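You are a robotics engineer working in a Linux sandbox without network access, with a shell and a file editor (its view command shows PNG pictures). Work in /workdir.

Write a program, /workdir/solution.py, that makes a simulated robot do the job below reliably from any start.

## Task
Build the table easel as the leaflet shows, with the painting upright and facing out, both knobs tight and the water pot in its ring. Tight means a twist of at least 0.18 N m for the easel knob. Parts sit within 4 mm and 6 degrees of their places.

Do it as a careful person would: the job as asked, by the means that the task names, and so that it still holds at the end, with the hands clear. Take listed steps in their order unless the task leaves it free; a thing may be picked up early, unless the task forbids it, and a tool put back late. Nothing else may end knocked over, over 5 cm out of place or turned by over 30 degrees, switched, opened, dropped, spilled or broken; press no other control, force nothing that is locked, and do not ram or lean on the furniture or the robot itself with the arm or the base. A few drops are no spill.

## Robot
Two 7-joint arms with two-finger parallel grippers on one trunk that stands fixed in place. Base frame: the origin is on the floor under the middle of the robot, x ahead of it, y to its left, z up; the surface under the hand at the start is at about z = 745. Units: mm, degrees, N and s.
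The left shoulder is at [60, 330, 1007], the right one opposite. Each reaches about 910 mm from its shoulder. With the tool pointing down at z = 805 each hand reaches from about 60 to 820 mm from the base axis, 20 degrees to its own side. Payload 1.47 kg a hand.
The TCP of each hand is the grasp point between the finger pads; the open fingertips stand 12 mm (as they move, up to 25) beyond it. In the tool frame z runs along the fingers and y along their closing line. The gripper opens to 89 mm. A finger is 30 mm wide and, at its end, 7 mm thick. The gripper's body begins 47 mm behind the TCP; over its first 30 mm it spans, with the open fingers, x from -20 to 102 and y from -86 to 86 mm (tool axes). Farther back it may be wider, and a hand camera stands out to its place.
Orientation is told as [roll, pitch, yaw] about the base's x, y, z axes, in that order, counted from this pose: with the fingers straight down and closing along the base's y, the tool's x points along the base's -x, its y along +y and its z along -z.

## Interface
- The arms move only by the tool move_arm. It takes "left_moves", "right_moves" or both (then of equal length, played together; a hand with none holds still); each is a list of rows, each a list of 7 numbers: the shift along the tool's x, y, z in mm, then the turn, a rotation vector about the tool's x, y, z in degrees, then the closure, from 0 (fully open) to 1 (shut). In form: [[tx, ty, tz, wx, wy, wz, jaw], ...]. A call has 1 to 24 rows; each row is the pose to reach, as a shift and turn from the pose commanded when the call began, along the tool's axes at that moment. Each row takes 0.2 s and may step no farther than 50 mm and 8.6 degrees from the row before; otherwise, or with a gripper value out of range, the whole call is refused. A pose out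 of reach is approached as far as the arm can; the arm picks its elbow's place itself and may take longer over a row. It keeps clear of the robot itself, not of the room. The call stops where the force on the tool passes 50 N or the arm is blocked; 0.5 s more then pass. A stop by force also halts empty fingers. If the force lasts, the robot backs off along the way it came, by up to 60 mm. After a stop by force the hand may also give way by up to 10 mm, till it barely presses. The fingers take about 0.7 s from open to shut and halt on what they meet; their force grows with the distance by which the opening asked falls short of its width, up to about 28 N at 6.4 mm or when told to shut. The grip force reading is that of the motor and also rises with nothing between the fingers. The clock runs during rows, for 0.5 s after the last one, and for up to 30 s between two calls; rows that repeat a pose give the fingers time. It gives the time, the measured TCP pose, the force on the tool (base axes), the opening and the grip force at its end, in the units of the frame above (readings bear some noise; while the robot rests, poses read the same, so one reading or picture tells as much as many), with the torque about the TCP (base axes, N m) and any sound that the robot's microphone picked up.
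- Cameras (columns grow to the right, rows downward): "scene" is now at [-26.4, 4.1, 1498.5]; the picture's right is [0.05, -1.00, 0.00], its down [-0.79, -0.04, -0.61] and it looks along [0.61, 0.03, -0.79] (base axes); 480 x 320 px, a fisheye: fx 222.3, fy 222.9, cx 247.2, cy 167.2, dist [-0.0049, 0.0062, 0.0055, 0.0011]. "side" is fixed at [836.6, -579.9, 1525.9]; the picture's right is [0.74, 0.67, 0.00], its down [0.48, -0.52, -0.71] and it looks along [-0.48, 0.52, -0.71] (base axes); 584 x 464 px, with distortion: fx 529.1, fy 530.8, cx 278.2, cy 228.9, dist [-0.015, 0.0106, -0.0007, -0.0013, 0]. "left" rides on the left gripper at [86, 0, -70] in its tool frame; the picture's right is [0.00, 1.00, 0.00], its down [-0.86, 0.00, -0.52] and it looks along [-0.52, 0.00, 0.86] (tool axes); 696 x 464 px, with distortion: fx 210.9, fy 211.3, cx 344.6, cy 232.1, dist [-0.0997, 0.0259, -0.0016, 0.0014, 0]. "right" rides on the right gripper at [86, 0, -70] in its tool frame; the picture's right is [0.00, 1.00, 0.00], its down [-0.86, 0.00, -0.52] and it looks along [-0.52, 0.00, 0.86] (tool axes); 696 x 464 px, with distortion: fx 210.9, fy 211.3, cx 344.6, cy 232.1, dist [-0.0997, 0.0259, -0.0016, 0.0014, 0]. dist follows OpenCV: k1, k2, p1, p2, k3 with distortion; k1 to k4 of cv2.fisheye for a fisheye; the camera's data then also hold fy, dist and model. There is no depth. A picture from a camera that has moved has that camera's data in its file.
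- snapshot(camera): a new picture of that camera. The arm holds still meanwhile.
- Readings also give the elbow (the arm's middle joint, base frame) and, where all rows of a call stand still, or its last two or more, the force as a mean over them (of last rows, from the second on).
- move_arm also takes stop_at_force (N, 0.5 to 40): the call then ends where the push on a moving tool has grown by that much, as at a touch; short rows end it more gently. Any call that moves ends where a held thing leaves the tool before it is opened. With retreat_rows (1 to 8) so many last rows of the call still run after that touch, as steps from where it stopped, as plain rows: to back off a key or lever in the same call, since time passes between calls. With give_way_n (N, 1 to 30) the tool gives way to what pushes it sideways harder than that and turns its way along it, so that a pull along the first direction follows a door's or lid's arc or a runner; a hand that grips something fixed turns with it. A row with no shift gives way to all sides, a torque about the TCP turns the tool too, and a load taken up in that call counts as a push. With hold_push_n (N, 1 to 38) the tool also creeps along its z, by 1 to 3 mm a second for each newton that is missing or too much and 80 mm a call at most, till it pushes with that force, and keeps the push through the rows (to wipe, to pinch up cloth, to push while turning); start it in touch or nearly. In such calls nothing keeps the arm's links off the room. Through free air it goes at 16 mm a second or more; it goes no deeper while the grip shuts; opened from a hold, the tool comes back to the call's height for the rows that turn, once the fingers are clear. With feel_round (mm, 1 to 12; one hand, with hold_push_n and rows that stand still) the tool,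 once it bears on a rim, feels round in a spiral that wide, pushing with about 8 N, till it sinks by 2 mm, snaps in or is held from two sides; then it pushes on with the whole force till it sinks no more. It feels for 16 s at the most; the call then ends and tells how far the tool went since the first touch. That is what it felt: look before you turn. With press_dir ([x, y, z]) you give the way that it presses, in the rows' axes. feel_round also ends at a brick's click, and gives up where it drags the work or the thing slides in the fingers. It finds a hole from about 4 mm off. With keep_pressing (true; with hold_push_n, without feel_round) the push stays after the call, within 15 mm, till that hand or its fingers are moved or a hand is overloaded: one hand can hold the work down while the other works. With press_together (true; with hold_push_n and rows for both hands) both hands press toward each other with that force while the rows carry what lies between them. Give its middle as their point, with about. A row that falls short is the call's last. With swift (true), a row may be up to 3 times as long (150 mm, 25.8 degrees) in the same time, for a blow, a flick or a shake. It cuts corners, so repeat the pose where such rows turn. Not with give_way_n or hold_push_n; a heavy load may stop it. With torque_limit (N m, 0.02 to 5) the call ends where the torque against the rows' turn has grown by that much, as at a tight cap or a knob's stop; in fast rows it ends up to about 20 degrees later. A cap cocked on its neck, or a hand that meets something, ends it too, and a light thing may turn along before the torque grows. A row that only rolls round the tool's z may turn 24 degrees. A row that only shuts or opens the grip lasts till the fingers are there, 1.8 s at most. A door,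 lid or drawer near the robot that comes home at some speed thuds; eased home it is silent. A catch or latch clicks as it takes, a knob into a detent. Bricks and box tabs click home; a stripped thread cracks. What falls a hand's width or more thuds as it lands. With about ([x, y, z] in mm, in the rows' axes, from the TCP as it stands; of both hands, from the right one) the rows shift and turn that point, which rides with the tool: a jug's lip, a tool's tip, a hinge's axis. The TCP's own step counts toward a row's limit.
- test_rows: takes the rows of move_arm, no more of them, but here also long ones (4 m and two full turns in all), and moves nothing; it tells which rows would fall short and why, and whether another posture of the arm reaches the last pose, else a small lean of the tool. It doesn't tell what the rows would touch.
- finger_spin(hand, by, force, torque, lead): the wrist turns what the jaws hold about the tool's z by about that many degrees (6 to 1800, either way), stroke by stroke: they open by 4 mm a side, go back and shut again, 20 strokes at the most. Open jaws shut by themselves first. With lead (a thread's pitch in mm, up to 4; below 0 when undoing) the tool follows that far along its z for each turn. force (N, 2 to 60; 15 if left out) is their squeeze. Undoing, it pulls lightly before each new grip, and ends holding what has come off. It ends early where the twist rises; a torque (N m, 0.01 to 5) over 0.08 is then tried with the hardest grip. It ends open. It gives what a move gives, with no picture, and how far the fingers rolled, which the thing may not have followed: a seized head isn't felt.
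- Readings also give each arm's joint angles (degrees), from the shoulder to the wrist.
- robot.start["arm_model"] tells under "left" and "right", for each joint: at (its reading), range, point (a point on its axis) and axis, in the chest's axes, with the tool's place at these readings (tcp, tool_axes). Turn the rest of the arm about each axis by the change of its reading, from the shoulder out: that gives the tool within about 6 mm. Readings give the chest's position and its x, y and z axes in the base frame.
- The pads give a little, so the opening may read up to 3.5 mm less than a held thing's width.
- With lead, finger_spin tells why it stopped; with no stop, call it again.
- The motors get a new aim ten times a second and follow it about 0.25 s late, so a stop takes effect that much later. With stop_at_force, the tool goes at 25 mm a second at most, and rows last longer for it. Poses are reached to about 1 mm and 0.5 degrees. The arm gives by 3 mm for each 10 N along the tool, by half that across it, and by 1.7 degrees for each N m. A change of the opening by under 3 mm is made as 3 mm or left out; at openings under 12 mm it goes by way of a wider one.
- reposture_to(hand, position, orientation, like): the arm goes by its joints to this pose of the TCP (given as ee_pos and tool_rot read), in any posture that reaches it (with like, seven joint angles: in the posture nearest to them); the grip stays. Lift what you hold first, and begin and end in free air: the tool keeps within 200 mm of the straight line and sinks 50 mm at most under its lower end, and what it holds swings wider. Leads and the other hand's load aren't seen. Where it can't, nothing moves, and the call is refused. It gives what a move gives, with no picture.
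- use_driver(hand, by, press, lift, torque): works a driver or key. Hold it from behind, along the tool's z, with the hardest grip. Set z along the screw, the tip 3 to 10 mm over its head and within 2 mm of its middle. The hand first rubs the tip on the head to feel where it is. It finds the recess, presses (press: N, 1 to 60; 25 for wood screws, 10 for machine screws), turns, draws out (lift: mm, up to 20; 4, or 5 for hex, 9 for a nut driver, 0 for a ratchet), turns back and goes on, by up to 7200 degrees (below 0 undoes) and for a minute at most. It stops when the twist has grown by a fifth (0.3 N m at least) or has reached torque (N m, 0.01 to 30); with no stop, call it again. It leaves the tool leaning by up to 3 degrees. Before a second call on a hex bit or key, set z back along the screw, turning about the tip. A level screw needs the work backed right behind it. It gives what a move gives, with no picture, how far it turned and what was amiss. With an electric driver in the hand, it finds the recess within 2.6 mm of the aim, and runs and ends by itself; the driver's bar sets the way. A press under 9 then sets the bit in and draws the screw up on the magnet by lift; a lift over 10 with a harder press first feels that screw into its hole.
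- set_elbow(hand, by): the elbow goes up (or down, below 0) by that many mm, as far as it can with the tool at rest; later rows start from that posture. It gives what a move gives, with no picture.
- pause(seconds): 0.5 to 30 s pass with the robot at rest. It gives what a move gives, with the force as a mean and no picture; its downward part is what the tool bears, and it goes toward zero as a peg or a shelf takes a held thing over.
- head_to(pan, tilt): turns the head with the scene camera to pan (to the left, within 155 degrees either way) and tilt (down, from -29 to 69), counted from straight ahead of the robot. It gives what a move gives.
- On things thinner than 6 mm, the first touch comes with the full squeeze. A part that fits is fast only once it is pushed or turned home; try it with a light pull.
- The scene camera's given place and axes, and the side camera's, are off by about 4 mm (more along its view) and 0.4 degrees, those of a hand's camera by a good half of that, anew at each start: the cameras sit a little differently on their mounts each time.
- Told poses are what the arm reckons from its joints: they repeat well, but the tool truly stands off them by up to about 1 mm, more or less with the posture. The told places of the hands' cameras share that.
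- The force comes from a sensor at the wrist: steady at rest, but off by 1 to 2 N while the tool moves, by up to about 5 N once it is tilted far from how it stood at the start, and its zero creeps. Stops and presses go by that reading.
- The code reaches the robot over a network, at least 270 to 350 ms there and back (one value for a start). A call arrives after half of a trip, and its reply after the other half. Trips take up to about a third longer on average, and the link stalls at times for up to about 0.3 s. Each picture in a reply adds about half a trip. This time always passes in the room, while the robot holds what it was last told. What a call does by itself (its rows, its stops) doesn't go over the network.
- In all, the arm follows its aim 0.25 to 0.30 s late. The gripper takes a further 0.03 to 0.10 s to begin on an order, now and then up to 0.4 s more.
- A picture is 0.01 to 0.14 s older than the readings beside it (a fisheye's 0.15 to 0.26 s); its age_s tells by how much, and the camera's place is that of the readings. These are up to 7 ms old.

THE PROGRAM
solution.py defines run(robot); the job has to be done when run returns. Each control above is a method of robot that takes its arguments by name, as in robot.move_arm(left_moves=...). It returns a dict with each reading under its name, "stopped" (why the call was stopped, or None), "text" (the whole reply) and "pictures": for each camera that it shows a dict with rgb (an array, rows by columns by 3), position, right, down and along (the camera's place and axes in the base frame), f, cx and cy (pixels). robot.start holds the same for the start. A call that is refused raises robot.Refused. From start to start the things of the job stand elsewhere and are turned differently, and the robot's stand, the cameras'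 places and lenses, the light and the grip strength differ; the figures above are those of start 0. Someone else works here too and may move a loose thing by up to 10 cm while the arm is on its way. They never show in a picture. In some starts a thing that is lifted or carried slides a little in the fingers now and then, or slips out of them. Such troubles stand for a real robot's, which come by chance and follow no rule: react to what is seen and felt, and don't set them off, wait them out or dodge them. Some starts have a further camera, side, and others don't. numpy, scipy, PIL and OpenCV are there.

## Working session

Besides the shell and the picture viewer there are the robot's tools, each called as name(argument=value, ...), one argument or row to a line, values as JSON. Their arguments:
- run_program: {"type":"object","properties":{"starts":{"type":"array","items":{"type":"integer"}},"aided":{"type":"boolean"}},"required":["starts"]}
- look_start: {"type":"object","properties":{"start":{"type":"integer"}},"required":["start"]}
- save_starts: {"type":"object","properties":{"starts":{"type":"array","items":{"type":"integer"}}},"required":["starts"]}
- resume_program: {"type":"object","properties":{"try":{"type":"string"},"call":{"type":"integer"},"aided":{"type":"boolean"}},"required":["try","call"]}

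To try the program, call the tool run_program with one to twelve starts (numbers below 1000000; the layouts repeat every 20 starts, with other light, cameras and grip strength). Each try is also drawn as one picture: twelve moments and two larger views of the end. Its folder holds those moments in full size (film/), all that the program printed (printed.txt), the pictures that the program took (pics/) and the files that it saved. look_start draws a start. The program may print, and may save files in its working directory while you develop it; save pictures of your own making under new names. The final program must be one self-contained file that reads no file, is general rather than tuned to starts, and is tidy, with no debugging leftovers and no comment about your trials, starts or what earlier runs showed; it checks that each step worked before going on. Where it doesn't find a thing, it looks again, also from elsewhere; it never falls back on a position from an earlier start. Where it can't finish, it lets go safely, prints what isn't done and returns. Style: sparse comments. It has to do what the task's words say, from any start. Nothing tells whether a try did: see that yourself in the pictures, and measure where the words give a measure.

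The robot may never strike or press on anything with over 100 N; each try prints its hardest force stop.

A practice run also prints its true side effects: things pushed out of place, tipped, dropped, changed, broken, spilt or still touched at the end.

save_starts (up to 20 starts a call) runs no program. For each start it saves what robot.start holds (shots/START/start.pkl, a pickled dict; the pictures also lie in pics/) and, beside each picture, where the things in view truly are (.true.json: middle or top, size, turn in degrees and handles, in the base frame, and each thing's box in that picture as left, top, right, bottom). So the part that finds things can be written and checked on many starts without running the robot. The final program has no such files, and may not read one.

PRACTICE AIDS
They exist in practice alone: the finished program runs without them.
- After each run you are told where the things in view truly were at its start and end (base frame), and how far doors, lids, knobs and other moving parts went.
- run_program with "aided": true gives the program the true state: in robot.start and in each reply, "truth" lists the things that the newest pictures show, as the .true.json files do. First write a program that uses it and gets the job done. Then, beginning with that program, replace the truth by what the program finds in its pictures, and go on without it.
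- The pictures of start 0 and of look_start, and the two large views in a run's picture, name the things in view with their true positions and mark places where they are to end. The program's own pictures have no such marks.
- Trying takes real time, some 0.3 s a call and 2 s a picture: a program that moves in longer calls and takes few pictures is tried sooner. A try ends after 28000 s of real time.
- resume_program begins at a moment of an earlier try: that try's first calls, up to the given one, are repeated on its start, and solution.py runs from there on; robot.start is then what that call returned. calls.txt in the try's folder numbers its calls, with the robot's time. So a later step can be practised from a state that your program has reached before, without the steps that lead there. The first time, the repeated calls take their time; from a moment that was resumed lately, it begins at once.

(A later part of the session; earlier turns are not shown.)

```bash
cd /workdir && sed -n 1,18p solution.py && sed -n 1310,1400p solution.py && sed -n 1650,1942p solution.py
```

```text
"""Builds the table easel: looks with the hand cameras, fits the parts by sight and by feel."""
import collections
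import contextlib
import functools
import itertools

import cv2
import numpy as np
from scipy.optimize import least_squares
from scipy.spatial import KDTree
from scipy.spatial.transform import Rotation

HANDS = ("left", "right")
EX, EY, EZ = np.eye(3)


# ---------------------------------------------------------------- geometry (4 x 4 poses, mm, degrees)

        self.spots += [apply(board.pose, [x, y, 8])
                       for board in self.boards for x in range(-80, 81, 40) for y in (-62, 62)]
        return True

    def calibrate(self, arm):
        """Finds how the camera sits on its mount, from views of the base all round."""
        base, stations = self.base, []
        for roll, pitch in ((0, -12), (120, 0), (55, 18), (-55, 18), (-120, 0)):
            yaw = arm.bearing(base.middle) + 180 + roll
            stations.append(tool_pose(base.middle, yaw, pitch) @ shift(0, 0, -150))
        views = self.look_from(arm, stations, len(stations))
        marks = lattice([BASE.bounds], 80)

        def misses(change, seen):
            found = [apply(view.told @ twist(change[:6]) @ pose, marks) for view, pose in zip(views, seen)]
            expected = apply(base.pose @ twist(change[6:]), marks)
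            return np.r_[np.ravel(found - expected) / 0.5, change[:6] / slack(2.5, 0.3)]

        for _ in range(2):
            seen = [inverse(view.pose) @ fit(BASE, base.pose, [view]) for view in views]
            change = least_squares(misses, np.zeros(12), loss="soft_l1", x_scale="jac", args=(seen,)).x
            arm.mount[0], pose = twist(change[:6]), base.pose @ twist(change[6:])
            base.pose = flat(pose[:3, 3], yaw_of(pose))

    def locate(self, arm, thing, yaw):
        """Looks closely for the thing round about its last place. Gives the views."""
        above = [tool_pose(thing.middle + 165 * EZ, way) for way in (yaw, arm.bearing(thing.middle) + 180)]
        offsets = (0, 50), (-30, -50), (60, 0), (-70, 0), (50, 90), (50, -90), (-70, 90), (-70, -90)
        offsets = apply(turn(EZ, 50 * max(thing.tries - 1, 0)), np.c_[offsets, np.zeros(8)])
        views = self.look_from(arm, [pose @ shift(*offset) for pose in above for offset in offsets], 2 + thing.fallen)
        self.trace(thing, views, self.standing(thing))
        return views

    def trace(self, thing, views, known):
        """Finds the thing in these views, at its last place or near it."""
        kind, middle = thing.kind, thing.middle
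        best, least, reach = polish(thing, views, outlines(known)), LEAST_MERIT.get(kind.name, 0.44), 150 + kind.radius
        best.merit *= has_room(best, [other for other in known if other.kind is kind])
        for fallen, enough in ((False, 1 if kind.fold == ROUND else SURE), (True, least + 0.05 + 0.2 * thing.fallen)):
            if best.merit < enough:
                chart = Chart(views, middle[:2] - reach, middle[:2] + reach)
                chart.top[:] = 1
                found = [polish(other, views, outlines(known)) for other in chart.find(kind, 1, known, fallen)]
                best = max([best] + [other for other in found if has_room(other, known)], key=lambda other: other.merit)
        thing.merit = best.merit * (best.merit > least)
        if not thing.merit:
            self.refuted.append(Thing(kind, thing.pose))
            raise Mishap(f"the {kind.name} is no longer where it was")
        thing.pose = best.pose

    def trace_base(self, views):
        """Finds the base again, with all that is built on it. If it seems to have turned round, it stays in doubt."""
        base, easel = self.base, Thing(assembly(self.built_in()), self.base.pose)
        base.merit, self.wary_drives = 0, 6
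        self.trace(easel, views, self.standing(base, *self.built_in()))
        base.merit = easel.merit * (angle_between(easel.pose, base.pose) < 90)
        self.move_base(easel.pose)

    def check_base(self, views):
        """Brings the base's pose up to date. Tells whether it still stood where it was."""
        base, others = self.base, outlines(self.standing(self.base))
        pose = fit(BASE, base.pose, views, slack([5, 5, 2], [0.05, 0.05, 3]), others=others)
        share, shown = agreement(BASE, pose, views, others)
        last_share, last_shown = agreement(BASE, pose, views[-1:], others)
        stayed = (share > 0.3 or shown < 20) and (last_share > 0.25 or last_shown < 30)
        if stayed:
            self.move_base(blend(base.pose, raised(pose, (base.pose - pose)[2, 3]), ramp(shown, 30, 120)))
        else:
            self.trace_base(views)
        return stayed

    def check_studs(self, views):
        """The uprights have play in their sockets: finds how they lean."""
        for upright in self.built_in(UPRIGHT):
            foot, others = upright.seat[:3, 3], outlines(self.standing(upright))
            offsets = sorted(lattice([square(0, 0, 13, 0, 0)], 0.52), key=length)
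            if agreement(STUD, upright.pose, views, others)[1] < 20:
                continue
            pose = sweep(STUD, [self.base.pose @ shift(*foot + offset) for offset in offsets], views, others)
            pose = fit(STUD, pose, views, slack([1, 1, 0.3], [0.01, 0.01, 2]), (1.5, 1.5), others)
            tip = apply(inverse(self.base.pose) @ pose, [0, 0, 237.5])
            upright.seat = placed(aligning(EZ, unit(tip - foot)), foot)
        self.move_base(self.base.pose)


# ---------------------------------------------------------------- picking up and setting down

Grasp = collections.namedtuple("Grasp", "pose width opening cost leeway", defaults=[0])


def grasps(width, places, pitches, margins=(20, 11)):


class Step:
    """A part's seat on the base and its way there. It may slide down the last of the way by itself."""

    def __init__(self, kind, place, method, *corners, slide=0.0):
        self.kind, self.seat, self.method, self.slide = kind, shift(*place), method, slide
        corners = np.array((corners or ((0, 0, STUD_TIP + 22 - place[2]),)) + ((0, 0, 0),), float)
        legs = zip(corners, corners[1:])
        self.way = np.concatenate([np.linspace(a, b, int(length(b - a) / 12) + 2) for a, b in legs])
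        self.over_studs = corners[0, 2] + place[2] > STUD_TIP
        self.part, self.misses = None, 0


def persist(action, *arguments):
    """Repeats an action till it tells that it is done."""
    reason = "the part could not be taken as needed"
    for _ in range(TRIES):
        try:
            if action(*arguments):
                return
        except Mishap as mishap:
            reason = str(mishap)
            print(f"Held up: {reason}.")
    raise Defeat(reason)


class Builder(Handler):
    def steps(self):
        uprights = [upright.middle for upright in self.loose(UPRIGHT)]
        sides = sorted(SIDES, key=lambda s: -sum(length(apply(self.base.pose, s * SPAN * EX) - p) for p in uprights))
        return ([Step(UPRIGHT, (s * SPAN, SOCKET_Y, 6), self.stand_in_socket, (0, 0, 45)) for s in sides]
                + [Step(RISER, (s * SPAN, SOCKET_Y, 28), self.thread, slide=175) for s in sides]
                + [Step(LEDGE, (0, SOCKET_Y, 50), self.thread, slide=150),
                   Step(PAINTING, (0, SOCKET_Y - 21.3, 62), self.stand_in_groove, (0, -45, 30), (0, 0, 22)),
                   Step(CLAMP, (0, SOCKET_Y, 173), self.thread),
                   Step(RAIL, (0, SOCKET_Y, 222), self.thread)]
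                + [Step(KNOB, (s * SPAN, SOCKET_Y, 232), self.screw_on) for s in sides]
                + [Step(POT, (0, RING_Y, 6), self.set_in_ring, (0, 0, 45))])

    def build(self):
        persist(self.survey)
        for step in self.steps():
            persist(self.attempt, step)

    def attempt(self, step):
        if not self.base.merit:
            self.trace_base(self.overview())
        if not any(arm.load for arm in self.arms):
            part = step.part or self.pick_out(step)
            felt_home, step.part, step.misses = step.part, None, 0
            views = self.inspect(part, step)
            if felt_home and self.accept(part, step):
                return True
            self.fetch(part, step, views)
        return any(self.deliver(arm, step) for arm in self.arms if arm.load)

    def pick_out(self, step):
        if sum(part.merit > 0 for part in self.loose(step.kind)) + len(self.built_in(step.kind)) < KIT[step.kind]:
            self.take_stock(Chart(self.overview(), *AREA), [step.kind], fallen=True)
        if not self.loose(step.kind):
            raise Mishap(f"no {step.kind.name} is to be seen")
        home = (self.base.pose @ step.seat)[:3, 3]
        part = min(self.loose(step.kind), key=lambda part: (part.tries // 2, length(part.middle - home)))
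        part.tries += 1
        return part

    def deliver(self, arm, step):
        part, width = arm.load, arm.read("width")
        costs, heights = self.place_costs(arm, part, Grasp(inverse(arm.hold), width, width, 0), step)
        ill_held = abs(width - GRASPS[part.kind][0].width) > 4 or step.misses >= 2 and part.kind is not PAINTING
        if costs.min() >= 100 or ill_held:
            self.lay_ready(arm)
            return False
        seat, height = step.seat @ part.kind.alike[costs.argmin()], heights[costs.argmin()]
        ready = self.base.pose @ shift(*step.way[0]) @ seat
        offsets = (-40, 55), (-40, -55), (20, 60), (20, -60), (-90, 50), (-90, -50), (70, 60), (70, -60)
        stations = [ready @ inverse(arm.hold) @ shift(*offset) for offset in offsets]
        views = self.look_from(arm, stations, 1 + step.over_studs)
        self.travel(arm, ready @ inverse(arm.hold))
        views.append(arm.look())
        if not self.check_base(views):
            raise Mishap("the base has moved")
        if abs(arm.read("width") - width) > 3:
            raise Mishap(f"the {part.kind.name} has slid in the fingers")
        if step.over_studs:
            self.check_studs(views)
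        top = arm.aim[2, 3] + 30 * (not step.over_studs)
        try:
            step.misses += 1
            step.method(arm, raised(self.base.pose @ seat, height))
            arm.load, step.part = None, part
        finally:
            if not arm.load:
                arm.grip(width + 12)
            arm.go(raised(arm.aim, top - arm.aim[2, 3]), step=15)
        part.pose = self.base.pose @ seat
        seen = self.view_seat(arm, part, step)
        if seen and part.kind in (KNOB, PAINTING) and self.draw_home(arm, part, step):
            seen = self.view_seat(arm, part, step)
        if not seen or not self.accept(part, step):
            raise Mishap(f"the {part.kind.name} is not seen on its seat")
        return True

    def view_seat(self, arm, part, step):
        """Looks from above and from the front where the part has stayed. Tells whether it shows there."""
        views, arm.opening = [arm.look()], OPEN
        views += self.look_from(arm, [shift(*self.base.pose[:3, 1] * y) @ arm.aim for y in (-110, -70, 90)], 1)
        self.check_base(views)
        others, play = outlines(self.standing(part)), 40 * (part.kind is PAINTING)
        starts = [self.base.pose @ step.seat @ shift(x) for x in range(-play, play + 1, 2)]
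        seen = best_fit(part.kind, starts, views, others, slack(1.5, 1.5))
        rival = polish(seen, views, others)
        seen = rival if rival.merit > 1.25 * seen.merit else seen
        part.pose = seen.pose
        return seen.merit > LIKELY

    def accept(self, part, step):
        """Counts the part as built in if it is on its seat. Only the painting is free to sit beside it."""
        error = inverse(self.base.pose @ step.seat) @ part.pose
        offset = (apply(error, part.kind.middle) - part.kind.middle) / (2.5 if part.kind is PAINTING else 7, 6, 6)
        turned = abs(wrap(yaw_of(error), 360 / part.kind.fold))
        if np.abs(offset).max() < 1 and tilt_of(error) < 4.5 + 150 / part.kind.radius and turned < 20:
            part.seat = step.seat
            self.move_base(self.base.pose)
        return part.seat is not None

    @staticmethod
    def enter(arm, mouth, depth, scatter):
        """Lowers the load through a narrow mouth; where it bears on the rim, lifts it and tries beside."""
        clear = 10
        for offset in np.r_[np.zeros((1, 3)), scatter * circle(1, 0, 6)[[1, 4, 0, 3, 2, 5]]]:
            aimed = mouth @ shift(*offset)
            arm.put(raised(aimed, clear + 3), raised(aimed, clear))
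            left = arm.feel(raised(aimed, -depth))
            if left < 2:
                return
            clear = max(left - depth, 0) + 3
            arm.go(raised(arm.aim, 5))
        raise Mishap(f"the {arm.load.kind.name} does not go in")

    @staticmethod
    def press_home(arm, home, force=4.0):
        """Lowers the load till it bears. That also tells how deep it sits in the fingers."""
        if (arm.pose @ arm.hold - home)[2, 3] > 20:
            arm.feel(raised(home, 10), 6, 5)
        above = arm.feel(raised(home, -18), force) - 18
        if not -16 < above < 9:
            raise Mishap(f"the {arm.load.kind.name} does not come to rest on its seat")
        arm.hold = inverse(arm.pose) @ raised(arm.pose @ arm.hold, -above)

    def stand_in_socket(self, arm, home):
        """Dips a corner of the foot into the socket, draws it into the socket's corner and rights the upright."""
        mouth = raised(home, 22)

        def leaning(corner, lean, out, up):
            outward = mouth[:3, :3] @ unit(corner)
            tipped = about(apply(mouth, corner), turn(np.cross(EZ, outward), lean))
            return shift(*out * outward + up * EZ) @ tipped @ mouth

        def dip(out, up):
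            arm.feel(at(9, out, up), 2)
            return apply(arm.aim @ arm.hold, corner)[2] - mouth[2, 3]

        corners = circle(10.6, 0)[1::2]
        tools = [leaning(corner, 9, 0, 0) @ inverse(arm.hold) for corner in corners]
        corner = corners[self.awkwardness(arm, tools, hand_balls(15)).argmin()]
        at = functools.partial(leaning, corner)
        for doubt in (2.5, 4.5, 6, 4.5):
            arm.put(at(9, -doubt - 1, 18), at(9, -doubt - 1, 12))
            up = dip(-doubt - 1, -6)
            arm.put(at(9, 0, up), at(9, doubt, up))
            up = dip(doubt, up - 2.5)
            arm.put(*[at(lean, doubt, up) for lean in (6, 3, 1, 0)])
            if arm.feel(at(0, doubt - 1.5, up - 6), 3) < 2:
                return self.press_home(arm, raised(home, up + 4))
            arm.go(raised(arm.aim, 12))
        raise Mishap("the upright does not go into its socket")

    def over_tips(self, kind, home):
        """The pose in which the part's holes meet the tips of the studs, as they lean."""
        tips = np.array([apply(inverse(home) @ upright.pose, [0, 0, 237.5]) for upright in self.built_in(UPRIGHT)])
        if kind.radius < SPAN:
            return home @ shift(*tips[length(tips).argmin()])
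        return home @ flat(tips.mean(0) - 5 * (kind is CLAMP) * EZ, wrap(heading(tips[1] - tips[0]), 180))

    def thread(self, arm, home):
        kind = arm.load.kind
        self.enter(arm, self.over_tips(kind, home), 8, 1.5 if kind is RAIL else 4)
        if kind in (CLAMP, RAIL):
            self.press_home(arm, home)
        elif arm.feel(home, 6, 5) > 4:
            raise Mishap(f"the {kind.name} sticks on the upright")

    def stand_in_groove(self, arm, home):
        """Feels the height of the ledge's lip with the painting, then sets it down behind the lip."""
        on_lip = home @ shift(0, -12, 8)
        arm.put(raised(on_lip, 18), step=12)
        self.press_home(arm, on_lip, 2)
        arm.put(raised(on_lip, 17))
        arm.aim = blend(arm.aim, arm.pose, 0.7)
        self.enter(arm, raised(home, 9), 7, 2.4 * EY)
        self.press_home(arm, home)

    def set_in_ring(self, arm, home):
        self.enter(arm, raised(home, 14), 9, 1.6)
        self.press_home(arm, home, 3)

    def screw_on(self, arm, home):
        """Feels the rail's height with the knob, sets the knob on its stud and turns it, stroke by stroke."""
        knob, on_rail = arm.load, placed(home, apply(self.built_in(RAIL)[0].pose, [0, 0, 10]))
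        arm.put(raised(on_rail, 32), raised(on_rail, 12))
        self.press_home(arm, on_rail, 2.5)
        arm.put(raised(on_rail, 25))
        self.enter(arm, self.over_tips(KNOB, home), 5, 1.5)
        foot = (arm.pose @ arm.hold)[:3, 3]
        lean, slipping = (foot - home[:3, 3]) * [1, 1, 0], False
        for stroke in range(26):
            start = flat(foot - lean * min(stroke / 4, 1), arm.bearing(foot) + 260) @ GRASPS[KNOB][0].pose
            arm.grip(42)
            back = -80 - arm.roll
            arm.spin(np.clip(back + wrap(turn_vector(inverse(arm.aim) @ start)[2] - back), -170, 170), 22)
            arm.go(start @ shift(z=min(1 + stroke * STROKE / 360, 6)))
            rest = arm.read("moment")[2]
            arm.grip(0)
            if arm.read("width") < 22:
                knob.merit = 0
                raise Mishap("the knob is no longer on its stud")
            # Fingers that slip on a seated knob still tighten it in a brisk stroke.
            if arm.spin(STROKE, 22, 1.0, torque_limit=FIRM + 0.025 if slipping else 0.1) or slipping:
                felt = self.tighten(arm, rest)
                if felt > (TIGHT if slipping else FIRM):
                    print(f"A knob is tightened with {felt:.2f} N m.")
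                    return
                slipping = True
        raise Defeat("the knob does not get tight")

    @staticmethod
    def tighten(arm, rest):
        """Turns on by small steps, over which the fingers may slip. Tells the greatest twist that was felt."""
        twists = [arm.read("moment")[2] - rest]
        while max(twists) < FIRM and len(twists) < 12 and arm.roll < 150:
            arm.spin(4.5, 2)
            twists.append(arm.read("moment")[2] - rest)
        return max(twists)

    def draw_home(self, arm, part, step):
        """A knob may lean with its upright, and the painting may stand aside: draws it over. Tells whether it did."""
        kind, home = part.kind, self.base.pose @ step.seat
        stray = (part.middle - apply(home, kind.middle)) * [1, 1, 0]
        if kind is PAINTING:
            stray, least, lift, tool = home[:3, 0] * (home[:3, 0] @ stray), 1.3, 3, home @ inverse(arm.hold)
        else:
            least, lift, tool = 2.3, 0, flat(home[:3, 3], arm.bearing(part.middle) + 180) @ GRASPS[KNOB][0].pose
        if not least < length(stray) < 9:
            return False
        start, clear, opening = shift(*stray) @ tool, 30 + 0.45 * kind.radius, GRASPS[kind][0].width + 20
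        arm.opening = opening
        self.travel(arm, raised(start, clear))
        arm.go(start, step=5, stop_at_force=5)
        arm.grip(0)
        arm.go(raised(start, lift), raised(tool, lift), tool, step=1, stop_at_force=5)
        arm.let_go(opening, raised(tool, clear))
        return True

    def withdraw(self):
        """Sets down what is still held and takes both hands away."""
        for arm in sorted(self.arms, key=lambda arm: -distance(arm.aim, arm.aside)):
            with contextlib.suppress(Mishap):
                if arm.load:
                    self.lay_ready(arm)
            with contextlib.suppress(Mishap):
                if arm.load:
                    height = arm.aim[2, 3] - TABLE
                    arm.go(raised(arm.aim, -height), step=4, stop_at_force=3)
                    arm.let_go(arm.read("width") + 12, placed(arm.aim, [*arm.aim[:2, 3], TABLE + height]))
            try:
                self.park(arm)
            except Mishap:
                arm.go(raised(arm.aim, max(OVERHEAD - arm.aim[2, 3], 1)), step=5, stop_at_force=4)


def run(robot):
    cv2.setNumThreads(1)
    builder = Builder(robot)
    try:
        builder.build()
        print("The easel is built.")
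    except (Defeat, Mishap) as trouble:
        missing = [kind.name for kind in list(KIT)[1:] for _ in range(KIT[kind] - len(builder.built_in(kind)))]
        print(f"Stopped, as {trouble}. Not in place: {', '.join(missing)}.")
    finally:
        builder.withdraw()
```

```bash
cd /workdir && sed -n 485,690p solution.py && sed -n 865,1128p solution.py
```

```text
# ---------------------------------------------------------------- the kit (origins on the underside, front is -y)

class Kind(Shape):
    """A shape with a name, the number of turns that leave it alike and the other ways in which it may lie.

    paint is its colour throughout, or pairs of a colour and of points just outside its surface.
    """

    def __init__(self, name, paint, fold, tipped, *solids, **details):
        super().__init__(*solids, **details)
        self.name, self.paint, self.fold = name, paint, fold
        self.rests = [np.eye(4)] + [turn(axis, degrees) for axis, degrees in tipped]
        self.alike = [turn(EZ, 360 * i / fold) for i in range(fold)]
        self.cells = lattice(self.hull, 3 * self.spacing)

    def period(self, pose):
        """The turn about the vertical that leaves it alike, lying so."""
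        return 360 / self.fold if abs(pose[2, 2]) > 0.7 else 360

    def painted(self, eye):
        if isinstance(self.paint, int):
            return [(self.paint, self.cells)]
        return [(colour, points[~self.hides(points, eye)]) for colour, points in self.paint]


class Obstacle(Shape):
    """Boxes to keep clear of."""

    def __init__(self, boxes):
        self.hull = self.opaque = np.array(boxes)
        self.bounds, self.cylinders = np.array([self.hull[:, 0].min(0), self.hull[:, 1].max(0)]), ()


class Thing:
    """Something on the table. Once it is built in, seat is its pose on the base."""

    def __init__(self, kind, pose, merit=0.0, fallen=False):
        self.kind, self.pose, self.merit, self.fallen = kind, pose, merit, fallen
        self.seat, self.tries, self.failed_grasps = None, 0, []

    @property
    def middle(self):
        return apply(self.pose, self.kind.middle)


def assembly(parts):
    """The base with these parts on their seats, as one kind."""
    pieces = [(BASE, BASE.boxes)] + [(part.kind, part.kind.boxes + part.seat[:3, 3]) for part in parts]
    paint = [(kind.paint, lattice([box(a[0], b[0], a[1], b[1], b[2], b[2] + 0.4) for a, b in boxes], 12))
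             for kind, boxes in pieces if isinstance(kind.paint, int)]
    return Kind("easel", paint, 1, [], np.concatenate([boxes for _, boxes in pieces]), spacing=4)


def circle(radius, z, count=8):
    return np.array([apply(turn(EZ, 360 * i / count), [radius, 0, z]) for i in range(count)])


def stripe(y, z):
    return np.linspace([-60, y, z], [60, y, z], 9)


TABLE, SPAN, SOCKET_Y, RING_Y = 745.0, 55.0, 14.0, -61.0
SIDES, ROUND, SMALL = (-1, 1), 24, 40
HOLES = [square(s * SPAN, 0, 16.5) for s in SIDES]
FLOWERS = [(WHITE, stripe(0, 119.1)), (GREEN, stripe(-7.4, 21)), (BLUE, stripe(-7.4, 111)),
           (YELLOW, circle(11, -7.4)[:, [0, 2, 1]] + 82 * EZ)]
ROLLED = [(EX, 90), (EX, -90), (EX, 180)]

BASE = Kind("base", OAK, 1, [],
            [piece for s in SIDES for piece in pierced(box(s * 39, s * 71, -89, 89, 0, 28),
                                                       square(s * SPAN, SOCKET_Y, 15.6, 6))]
            + [box(-39, 39, -89, 89, 0, 6), box(-39, 39, 54, 84, 0, 22), box(-39, 39, -86, -36, 0, 18)],
            rims=[(0, RING_Y, 18, 18.5, 1)], spacing=4)
UPRIGHT = Kind("upright",
               [(OAK, np.concatenate([circle(7.7, z, 4) for z in (80, 120, 160, 200, 208)] + [circle(4.3, 218.2)])),
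                (STEEL, np.concatenate([circle(3.1, z, 6) for z in (221, 227, 233)]))], 4,
               [(EY, 90), (EY, 82), (EY, 98)],
               [square(0, 0, 15, 0, 210), square(0, 0, 10, 217.9, 218)], [(0, 0, 2.9, 218, 237)],
               fillers=[square(0, 0, 12.5, 210, 214), square(0, 0, 10, 214, 218)])
STUD = Shape([square(0, 0, 15, 203, 210)], [(0, 0, 2.9, 218, 236.8)], fillers=UPRIGHT.opaque, spacing=1.5)
HOLDER, IN_RACK = Obstacle([box(-56, 56, -17.5, 17.5, 0, 25)]), 35 * np.outer(SIDES, EX)
RACK = Kind("pair of uprights",
            [(colour, np.concatenate(points + IN_RACK[:, None])) for colour, points in UPRIGHT.paint], 2, [],
            np.concatenate(UPRIGHT.boxes + IN_RACK[:, None, None]), [(x, 0, 2.9, 218, 237) for x, _, _ in IN_RACK],
            fillers=[*HOLDER.hull, *np.concatenate(UPRIGHT.opaque + IN_RACK[:, None, None])])
RISER = Kind("riser", WALNUT, 4, [(EY, 90)], pierced(square(0, 0, 32, 0, 22), square(0, 0, 16.5)), spacing=2)
LEDGE = Kind("ledge", OAK, 1, ROLLED, pierced(box(-90, 90, -13, 18, 0, 24), *HOLES)
             + [box(-90, 90, -38, -13, 0, 12), box(-90, 90, -38, -31, 0, 20)])
PAINTING = Kind("painting", FLOWERS, 1, [(EX, -90)], [box(-74, 74, -7.3, 7.3, 0, 119)], spacing=4)
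CLAMP = Kind("clamp bar", WALNUT, 1, ROLLED, pierced(box(-75, 75, -13, 13, 5, 35), *HOLES)
             + [box(-75, 75, -40, -13, 9, 18), box(-75, 75, -40, -35, 0, 18)])
RAIL = Kind("head rail", OAK, 2, [(EX, 90)], [box(-75, 75, -12, 12, 0, 10)],
            rims=[(s * SPAN, 0, 3.75, z, up) for s in SIDES for z, up in ((0, -1), (10, 1))])
KNOB = Kind("knob",
            [(WALNUT, np.r_[circle(14.2, 12), circle(8, 24), circle(12, 3.8)]), (YELLOW, circle(6.5, -0.2, 12))],
            ROUND, [(EY, 90), (EY, 180)], cylinders=[(0, 0, 9, 0, 4), (0, 0, 14, 4, 19)],
            rims=[(0, 0, 3.8, 0, -1)], dome=6, spacing=2)
POT = Kind("water pot", [(BLUE, np.r_[circle(17.2, 20, 10), circle(15.5, 35.7, 10), circle(8, -0.2, 10)])],
           ROUND, [(EY, 90), (EY, 180)], cylinders=[(0, 0, 17, 0, 35.5)], rims=[(0, 0, 13.5, 35.5, 1)])
BOARD = Kind("board", PALE, 2, [], [box(-120, 120, -150, 150, 0, 8)], spacing=10)
LEAFLET = Obstacle([box(-228, 228, -5, 305, -200, 5)])
SLOT = Obstacle([box(-56, 56, s * 9, s * 17, 0, 18) for s in SIDES])


# ---------------------------------------------------------------- finding things on the table

SURE, LIKELY = 0.58, 0.14


def nearest_views(views, point, count):
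    showing = [view for view in views if view.shows(point[None])[0]]
    return sorted(showing, key=lambda view: length(view.eye - point))[:count]


def overlap(kind, pose, thing):
    return (gap_to(thing.kind.hull, apply(inverse(thing.pose) @ pose, kind.cells)) < 1).mean()


def outlines(things):
    return [(thing.kind, thing.pose) for thing in things]


def at_ends(points):
    """The foot and the stud are all that tells a lying upright from other long edges."""
    return np.abs(points[:, 2] - 105) > 104


def likeness(kind, pose, views, others=()):
    """How like the thing the views look there (0 to 1), and the weight of the evidence for just this pose."""
    share, shown = agreement(kind, pose, views, others)
    if kind is UPRIGHT and tilt_of(pose) > 30:
        share *= 0.5 + 0.5 * ramp(agreement(kind, pose, views, others, at_ends)[0], 0.2, 0.6)
    matches = np.concatenate([view.match(colour, apply(pose, points)) for view in views
                              for colour, points in kind.painted(apply(inverse(pose), view.eye))] + [[0.3]])
    return share * (0.3 + 0.7 * matches.mean()), shown * (share - 0.35) + 2 * (matches - 0.3).sum() * (
        not isinstance(kind.paint, int))


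def best_fit(kind, poses, views, others, freedom=slack(5, 6)):
    poses = [fit(kind, pose, views, freedom, (4, 2.5, 1.5), others) for pose in poses]
    rated = np.array([likeness(kind, pose, views, others) for pose in poses])
    best = rated[:, 1].argmax()
    return Thing(kind, poses[best], rated[best, 0])


def levelled(thing, views, others, rests=()):
    """The thing lying level, as it is or in one of the rests, unless the views clearly show that it leans."""
    kind, up = thing.kind, thing.pose[:3, np.abs(thing.pose[2, :3]).argmax()]
    poses = [about(thing.middle, aligning(up, np.sign(up[2]) * EZ)) @ thing.pose]
    poses += [flat(thing.middle + z * EZ, yaw) @ rest @ shift(*-kind.middle)
              for rest in rests for yaw in np.arange(0, kind.period(rest), 30) for z in (-2, 3)]
    poses = [fit(kind, pose, views, slack(5, 0.05 + 8 * np.abs(pose[2, :3])), (4, 2.5), others) for pose in poses]
    level = best_fit(kind, poses, views, others, slack(3, 0.1))
    return level if level.merit > 0.9 * thing.merit else thing


def polish(thing, views, others):
    """Fits from the thing's pose and from a little beside it, till that leads nowhere else."""
    kind, fallen, nudges = thing.kind, thing.fallen, [np.eye(4)]
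    for axis, side in itertools.product(np.eye(3), SIDES):
        lever = length(np.cross(kind.points - kind.middle, axis)).max()
        nudges += [shift(*8 * side * axis), about(kind.middle, turn(axis, side * min(400 / lever, 28)))]
    sight = unit(thing.middle - np.mean([view.eye for view in views], axis=0))
    starts = [shift(*depth * sight) @ thing.pose for depth in (0, -20, -10, 10, 20)]
    vertical = np.eye(3)[np.abs(thing.pose[2, :3]).argmax()]
    reverse = about(kind.middle, turn(vertical, kind.period(thing.pose) / 2))
    rolls = [about(kind.middle, turn(EX, angle) @ turn(EZ, end)) for angle in range(0, 360, 45) for end in (0, 180)
             if fallen and kind in (LEDGE, CLAMP, RAIL)]
    thing = best_fit(kind, starts + [thing.pose @ reverse], views, others)
    for _ in range(4):
        starts = [thing.pose @ nudge for nudge in nudges]
        while rolls:
            starts.append(fit(kind, thing.pose @ rolls.pop(), views, slack(6, 8), (10, 6), others))
        if kind is UPRIGHT and tilt_of(thing.pose) > 30:
            starts += [sweep(kind, [pose @ shift(z=first + i / 2) for i in range(80)], views, others, at_ends)
                       for pose in (thing.pose, thing.pose @ reverse) for first in range(-100, 100, 40)]
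        before, thing = thing, best_fit(kind, starts, views, others)
        if thing.merit < before.merit + 0.01:
            break
    thing = levelled(thing, views, others, kind.rests if kind.fold == ROUND else ())
    return Thing(kind, thing.pose, thing.merit, fallen)


def has_room(thing, others):
    return (thing.kind.lowest(thing.pose) > TABLE - 12
            and all(overlap(thing.kind, thing.pose, other) < 0.15 for other in others if isinstance(other.kind, Kind)))


def borrows_edges(thing, views, others):
    """Whether much of the thing's outline only lies on the outlines of other things."""
    def pixels(view, part):
        points = apply(part.pose, part.kind.outline(apply(inverse(part.pose), view.eye))[0])
        return view.project(points[view.shows(points)])

    shared = [[False]]
    for view in views:
        taken = [pixels(view, other) for other in others if isinstance(other.kind, Kind)] + [[(0, 0)]]
        shared.append(KDTree(np.concatenate(taken)).query(pixels(view, thing))[0] < 1.8)
    return np.concatenate(shared).mean() > 0.44


def grades(values):
    return np.clip(15 * values + 0.5, 0, 15).astype(np.uint8)

IDLE_HAND = Obstacle([box(-60, 120, -80, 80, -300, 25)])
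SHOULDER = Obstacle([box(-100, 100, -70, 70, -260, 110), box(-70, 70, -100, 100, -260, 110)])


class Mishap(Exception):
    """A step went wrong and may be tried again."""


class Defeat(Exception):
    """A step can't be done."""


def reach_of_tips(width):
    return np.sqrt(55 ** 2 - (width / 2 - 8.9) ** 2) - 30


def hand_shape(width):
    """What the hand hides from its camera."""
    tip, half = reach_of_tips(width), width / 2
    return Obstacle([box(-16, 16, s * half, s * (half + 14), tip - 40, tip) for s in SIDES]
                    + [box(-14, 14, s * 0.85 * half, s * (half + 46), -70, tip - 38) for s in SIDES]
                    + [box(-20, 32, -54, 54, -150, -42)])


def hand_balls(width):
    """Balls (x, y, z, radius) that cover the gripper, its camera and the wrist."""
    tip, half = reach_of_tips(width), width / 2
    side = np.array([(x, half + 3.5, tip - 3.5, 3.5) for x in (-12, -4, 4, 12)]
                    + [(x, half + 6.5, tip - z, 7) for x in (-8.5, 0, 8.5) for z in (14, 24, 34)]
                    + [(0, half + 11, tip - 46, 15), (0, half + 26, tip - 61, 17), (5, 29, -70, 27), (0, 18, -110, 38)])
    return np.r_[side, side * [1, -1, 1, 1], [(5, 0, -70, 27), (-39, 0, -91, 24), (92, 0, -79, 26), (60, 0, -105, 22),
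                                              (0, 0, -150, 45), (0, 0, -195, 55), (0, 0, -250, 58)]]


def load_balls(kind, hold):
    cells = apply(hold, lattice([kind.bounds], 16))
    return np.c_[cells, np.full(len(cells), 9.0)]


class Arm:
    """aim is the commanded pose, load the thing in the fingers and hold its pose in the tool's axes."""

    def __init__(self, robot, hand):
        self.robot, self.hand, self.reply = robot, hand, robot.start
        model = robot.start["arm_model"][hand]
        self.shoulder = robot.start["chest position"] + np.array(model["point"][0]) @ robot.start["chest axes"]
        self.side, self.sense = np.sign(self.shoulder[1]), np.sign(np.dot(model["axis"][6], model["tool_axes"][2]))
        self.mount, self.aim, self.opening = [np.eye(4)], self.pose, OPEN
        self.aside = tool_pose([250, self.side * 530, TABLE + 315], 180)
        self.load = self.hold = self.sighting = self.clearness = None

    def read(self, name):
        return np.array(self.reply[f"{self.hand}_{name}"], float)

    @property
    def pose(self):
        roll, pitch, yaw = self.read("tool_rot")
        return flat(self.read("ee_pos"), yaw) @ turn(EY, pitch) @ turn(EX, roll) @ DOWN

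    @property
    def roll(self):
        return self.sense * self.read("joint angles")[6]

    @property
    def wound_up(self):
        """Whether the elbow has swung so far that the first joint is near its end."""
        return abs(self.read("joint angles")[0]) > 140

    def bearing(self, point):
        return heading(point - self.shoulder)

    def posture(self, poses):
        """With the elbow up: points in wrist and forearm, the last joint's roll, and how near the limits are."""
        x, z = poses[:, :3, 0], poses[:, :3, 2]
        flange = poses[:, :3, 3] - HAND_LENGTH * z - self.shoulder
        forearm = unit(flange * [1, 1, 0])
        for _ in range(4):
            out = across(forearm, z)
            wrist = flange - WRIST_OFFSET * out
            span, line = length(wrist), unit(wrist)
            up = across(EZ, line)
            dip = np.arccos(np.clip((FOREARM ** 2 + span ** 2 - UPPER_ARM ** 2) / (2 * FOREARM * span), -1, 1))[:, None]
            forearm = np.cos(dip + 0.22) * line - np.sin(dip + 0.22) * up
        to_elbow = FOREARM * (np.sin(dip) * up - np.cos(dip) * line)
        links = (self.shoulder + wrist)[:, None] + ALONG_FOREARM @ np.stack([to_elbow, unit(np.cross(forearm, z))], 1)
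        roll = np.degrees(np.arctan2(dot(np.cross(out, x), z), dot(out, x)))
        limits = np.c_[ramp(span, 585, 644), ramp(span, 230, 100), ramp(dot(forearm, z), 0.85, 0.99),
                       ramp(dot(across(z, forearm), across(up, forearm)), -0.4, 0.3), ramp(np.abs(roll), 110, 160)]
        return links, roll, limits

    def call(self, control, **arguments):
        try:
            self.reply = control(**arguments)
        except self.robot.Refused as refusal:
            raise Mishap(f"a move of the {self.hand} arm was refused") from refusal

    def unwind(self):
        """In free air: turns the shoulder back if it has swung round, and raises the elbow."""
        with contextlib.suppress(Mishap):
            if abs(self.read("joint angles")[2]) > 90 and not self.load:
                self.call(self.robot.reposture_to, hand=self.hand, position=self.read("ee_pos").tolist(),
                          orientation=self.read("tool_rot").tolist(), like=EASY_POSTURE)
                self.aim = self.pose
        with contextlib.suppress(Mishap):
            if abs(self.read("joint angles")[2]) > 20:
                self.call(self.robot.set_elbow, hand=self.hand, by=300)

    def play(self, poses, **limits):
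        """Runs through the poses, a row each. Tells whether it was stopped on the way."""
        for first in range(0, len(poses), 24):
            start, batch = self.aim, poses[first:first + 24]
            steps = [inverse(start) @ pose for pose in batch]
            rows = np.array([[*step[:3, 3], *turn_vector(step), 1 - self.opening / OPEN] for step in steps])
            self.call(self.robot.move_arm, **{self.hand + "_moves": rows.tolist()}, **limits)
            self.aim, stopped = batch[-1], self.reply["stopped"]
            if stopped and "row's line" in stopped:
                way = (self.aim - start)[:3, 3]
                self.aim = blend(start, self.aim, (self.pose - start)[:3, 3] @ way / (way @ way + 1e-6))
            if distance(self.aim, self.pose) > 6 or angle_between(self.aim, self.pose) > 4:
                self.aim, stopped = self.pose, True
            elif stopped and "row's line" not in stopped:
                self.aim = self.pose
            if self.load:
                self.check_grip()
            if stopped:
                return True
        return False

    def check_grip(self):
        """An upright that slides down in the fingers may be caught by its stud."""
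        if "left the tool" in str(self.reply["stopped"]):
            self.call(self.robot.pause, seconds=0.5)
        load, width = self.load, self.read("width")
        if width < 3:
            self.load, pose = None, self.pose @ self.hold
            load.pose, load.fallen = raised(pose, TABLE + 8 - load.kind.lowest(pose)), True
            raise Mishap(f"the {load.kind.name} slipped out of the fingers")
        drop = 221 - apply(inverse(self.hold), reach_of_tips(width) * EZ)[2]
        if load.kind is UPRIGHT and width < 12 and drop > 20:
            self.hold, self.sighting = self.hold @ shift(z=-drop), self.sighting @ shift(z=-drop)
            raise Mishap("the upright has slid in the fingers")

    def go(self, *goals, step=40.0, **limits):
        poses = [self.aim]
        for goal in goals:
            start = poses[-1]
            count = int(max(distance(start, goal) / step, angle_between(start, goal) / 8)) + 1
            poses += [blend(start, goal, (i + 1) / count) for i in range(count)]
        return self.play(poses[1:], **limits)

    def put(self, *goals, **limits):
        """Takes the load through these poses."""
        return self.go(*[goal @ inverse(self.hold) for goal in goals], **limits)

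    def feel(self, goal, force=2.5, step=2.0):
        """Takes the load toward the goal till it touches. Tells how far above the goal it ends."""
        self.put(goal, step=step, stop_at_force=force)
        return (self.pose @ self.hold - goal)[2, 3]

    def spin(self, by, step, sink=0.0, **limits):
        """Sinks along the tool's z, then rolls round it."""
        start = self.aim @ shift(z=sink)
        return self.play([start @ turn(EZ, angle) for angle in np.linspace(0, by, int(abs(by) / step) + 2)], **limits)

    def grip(self, opening):
        if opening and self.load:
            self.load.pose, self.load = self.pose @ self.hold, None
        self.opening = min(opening, OPEN)
        self.play([self.aim])

    def let_go(self, opening, *retreat):
        self.grip(opening)
        self.go(*retreat, step=20)

    def take(self, thing, hold, others):
        """Notes where the thing shows in the fingers before it is lifted. Tells how clearly it shows as meant."""
        def share(pose):
            return agreement(kind, pose, [view], others)[0]

        kind, view = thing.kind, self.look()
        others = others + [view.blockers.pop()[:2]]
        pose = fit(kind, self.pose @ hold, [view], SLIDING, (5, 3, 1.5), others)
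        self.load, self.hold, self.sighting = thing, hold, inverse(view.pose) @ pose
        self.clearness = share(pose)
        # A long part that has been shifted along its length still matches with its long edges.
        if kind in (LEDGE, CLAMP, RAIL):
            aside = max((pose @ shift(side * x) for side in SIDES for x in range(8, 80, 2)), key=share)
            if share(fit(kind, aside, [view], SLIDING, (5, 3, 1.5), others)) > 1.22 * self.clearness:
                return 0
        return self.clearness

    def look(self, reply=None):
        view = View((reply or self.robot.snapshot(camera=self.hand))["pictures"][self.hand], self.mount)
        hand = hand_shape(self.read("width")), self.pose
        if self.load:
            self.follow_load(view, [hand])
            view.blockers.append((self.load.kind, self.load.pose, 2.5))
        view.blockers.append((*hand, 2.5))
        return view

    def follow_load(self, view, hand):
        """If the load no longer shows where it did when it was taken, finds how it has slid in the fingers."""
        kind, before, tool = self.load.kind, view.pose @ self.sighting, self.pose

        def share(pose):
            return agreement(kind, pose, [view], hand)[0]

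        def slide(drop, pivot):
            return about(tool[:3, 3], turn(tool[:3, 1], pivot)) @ shift(z=-drop)

        near, far = (0.82, (0, 6, 12), (0,), 1, 0.8), (0.5, range(0, 60, 7), (0, -6, 6, -12, 12, -20, 20), 2, 0.6)
        for doubt, drops, pivots, freedom, enough in (near, far):
            if share(before) < doubt * self.clearness:
                starts = [fit(kind, slide(drop, pivot) @ before, [view], 1.7 * SLIDING, (12, 7), hand)
                          for drop in drops for pivot in pivots]
                slid = best_fit(kind, [before] + starts, [view], hand, freedom * SLIDING).pose
                if share(slid) > max(enough * self.clearness, share(before) + 0.1):
                    drop = (apply(before, kind.middle) - apply(slid, kind.middle))[2]
                    change = slide(drop, 0) if kind.radius < SMALL else slid @ inverse(before)
                    self.hold, self.sighting = inverse(tool) @ change @ tool @ self.hold, inverse(view.pose) @ slid
                    break
        self.load.pose = tool @ self.hold


# ---------------------------------------------------------------- the table and the ways across it

KIT = {BASE: 1, UPRIGHT: 2, PAINTING: 1, LEDGE: 1, CLAMP: 1, RAIL: 1, POT: 1, RISER: 2, KNOB: 2}
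LEAST_MERIT = {"painting": 0.16, "water pot": 0.26, "upright": 0.33, "easel": 0.36, "head rail": 0.38}
AREA, OVERHEAD, STUD_TIP = ((150, -620), (860, 580)), TABLE + 300, 243.5
STATIONS = {"left": ((390, 330), (520, 370), (580, 60), (320, 110)),
            "right": ((300, -340), (600, -350), (540, -130), (360, -70))}
UNSEEN = Obstacle([box(190, 1100, -900, 900, 0, 265)])


class Bench:
    """What is known of the things on the table: parts of the kit, boards, and fixtures to keep clear of."""

    def __init__(self, robot):
        self.arms = [Arm(robot, hand) for hand in HANDS]
        self.first_views = [arm.look(robot.start) for arm in self.arms]
        self.parts, self.boards, self.fixtures = [], [], [Thing(UNSEEN, shift(z=TABLE))]
        self.spots, self.refuted = [], []
        self.station_shifts, self.chance, self.wary_drives = itertools.cycle((0, 45, -45)), np.random.default_rng(0), 0

    def loose(self, kind):
        return [part for part in self.parts if part.kind is kind and part.seat is None]

    def built_in(self, *kinds):
        return [part for part in self.parts if part.seat is not None and part.kind in (kinds or KIT)]

    def standing(self, *besides):
        return [part for part in self.parts if part not in besides and all(part is not arm.load for arm in self.arms)]

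    @property
    def base(self):
        if not self.loose(BASE):
            raise Mishap("the base is not to be seen")
        return self.loose(BASE)[0]

    def move_base(self, pose):
        self.base.pose = pose
        for part in self.built_in():
            part.pose = pose @ part.seat
```

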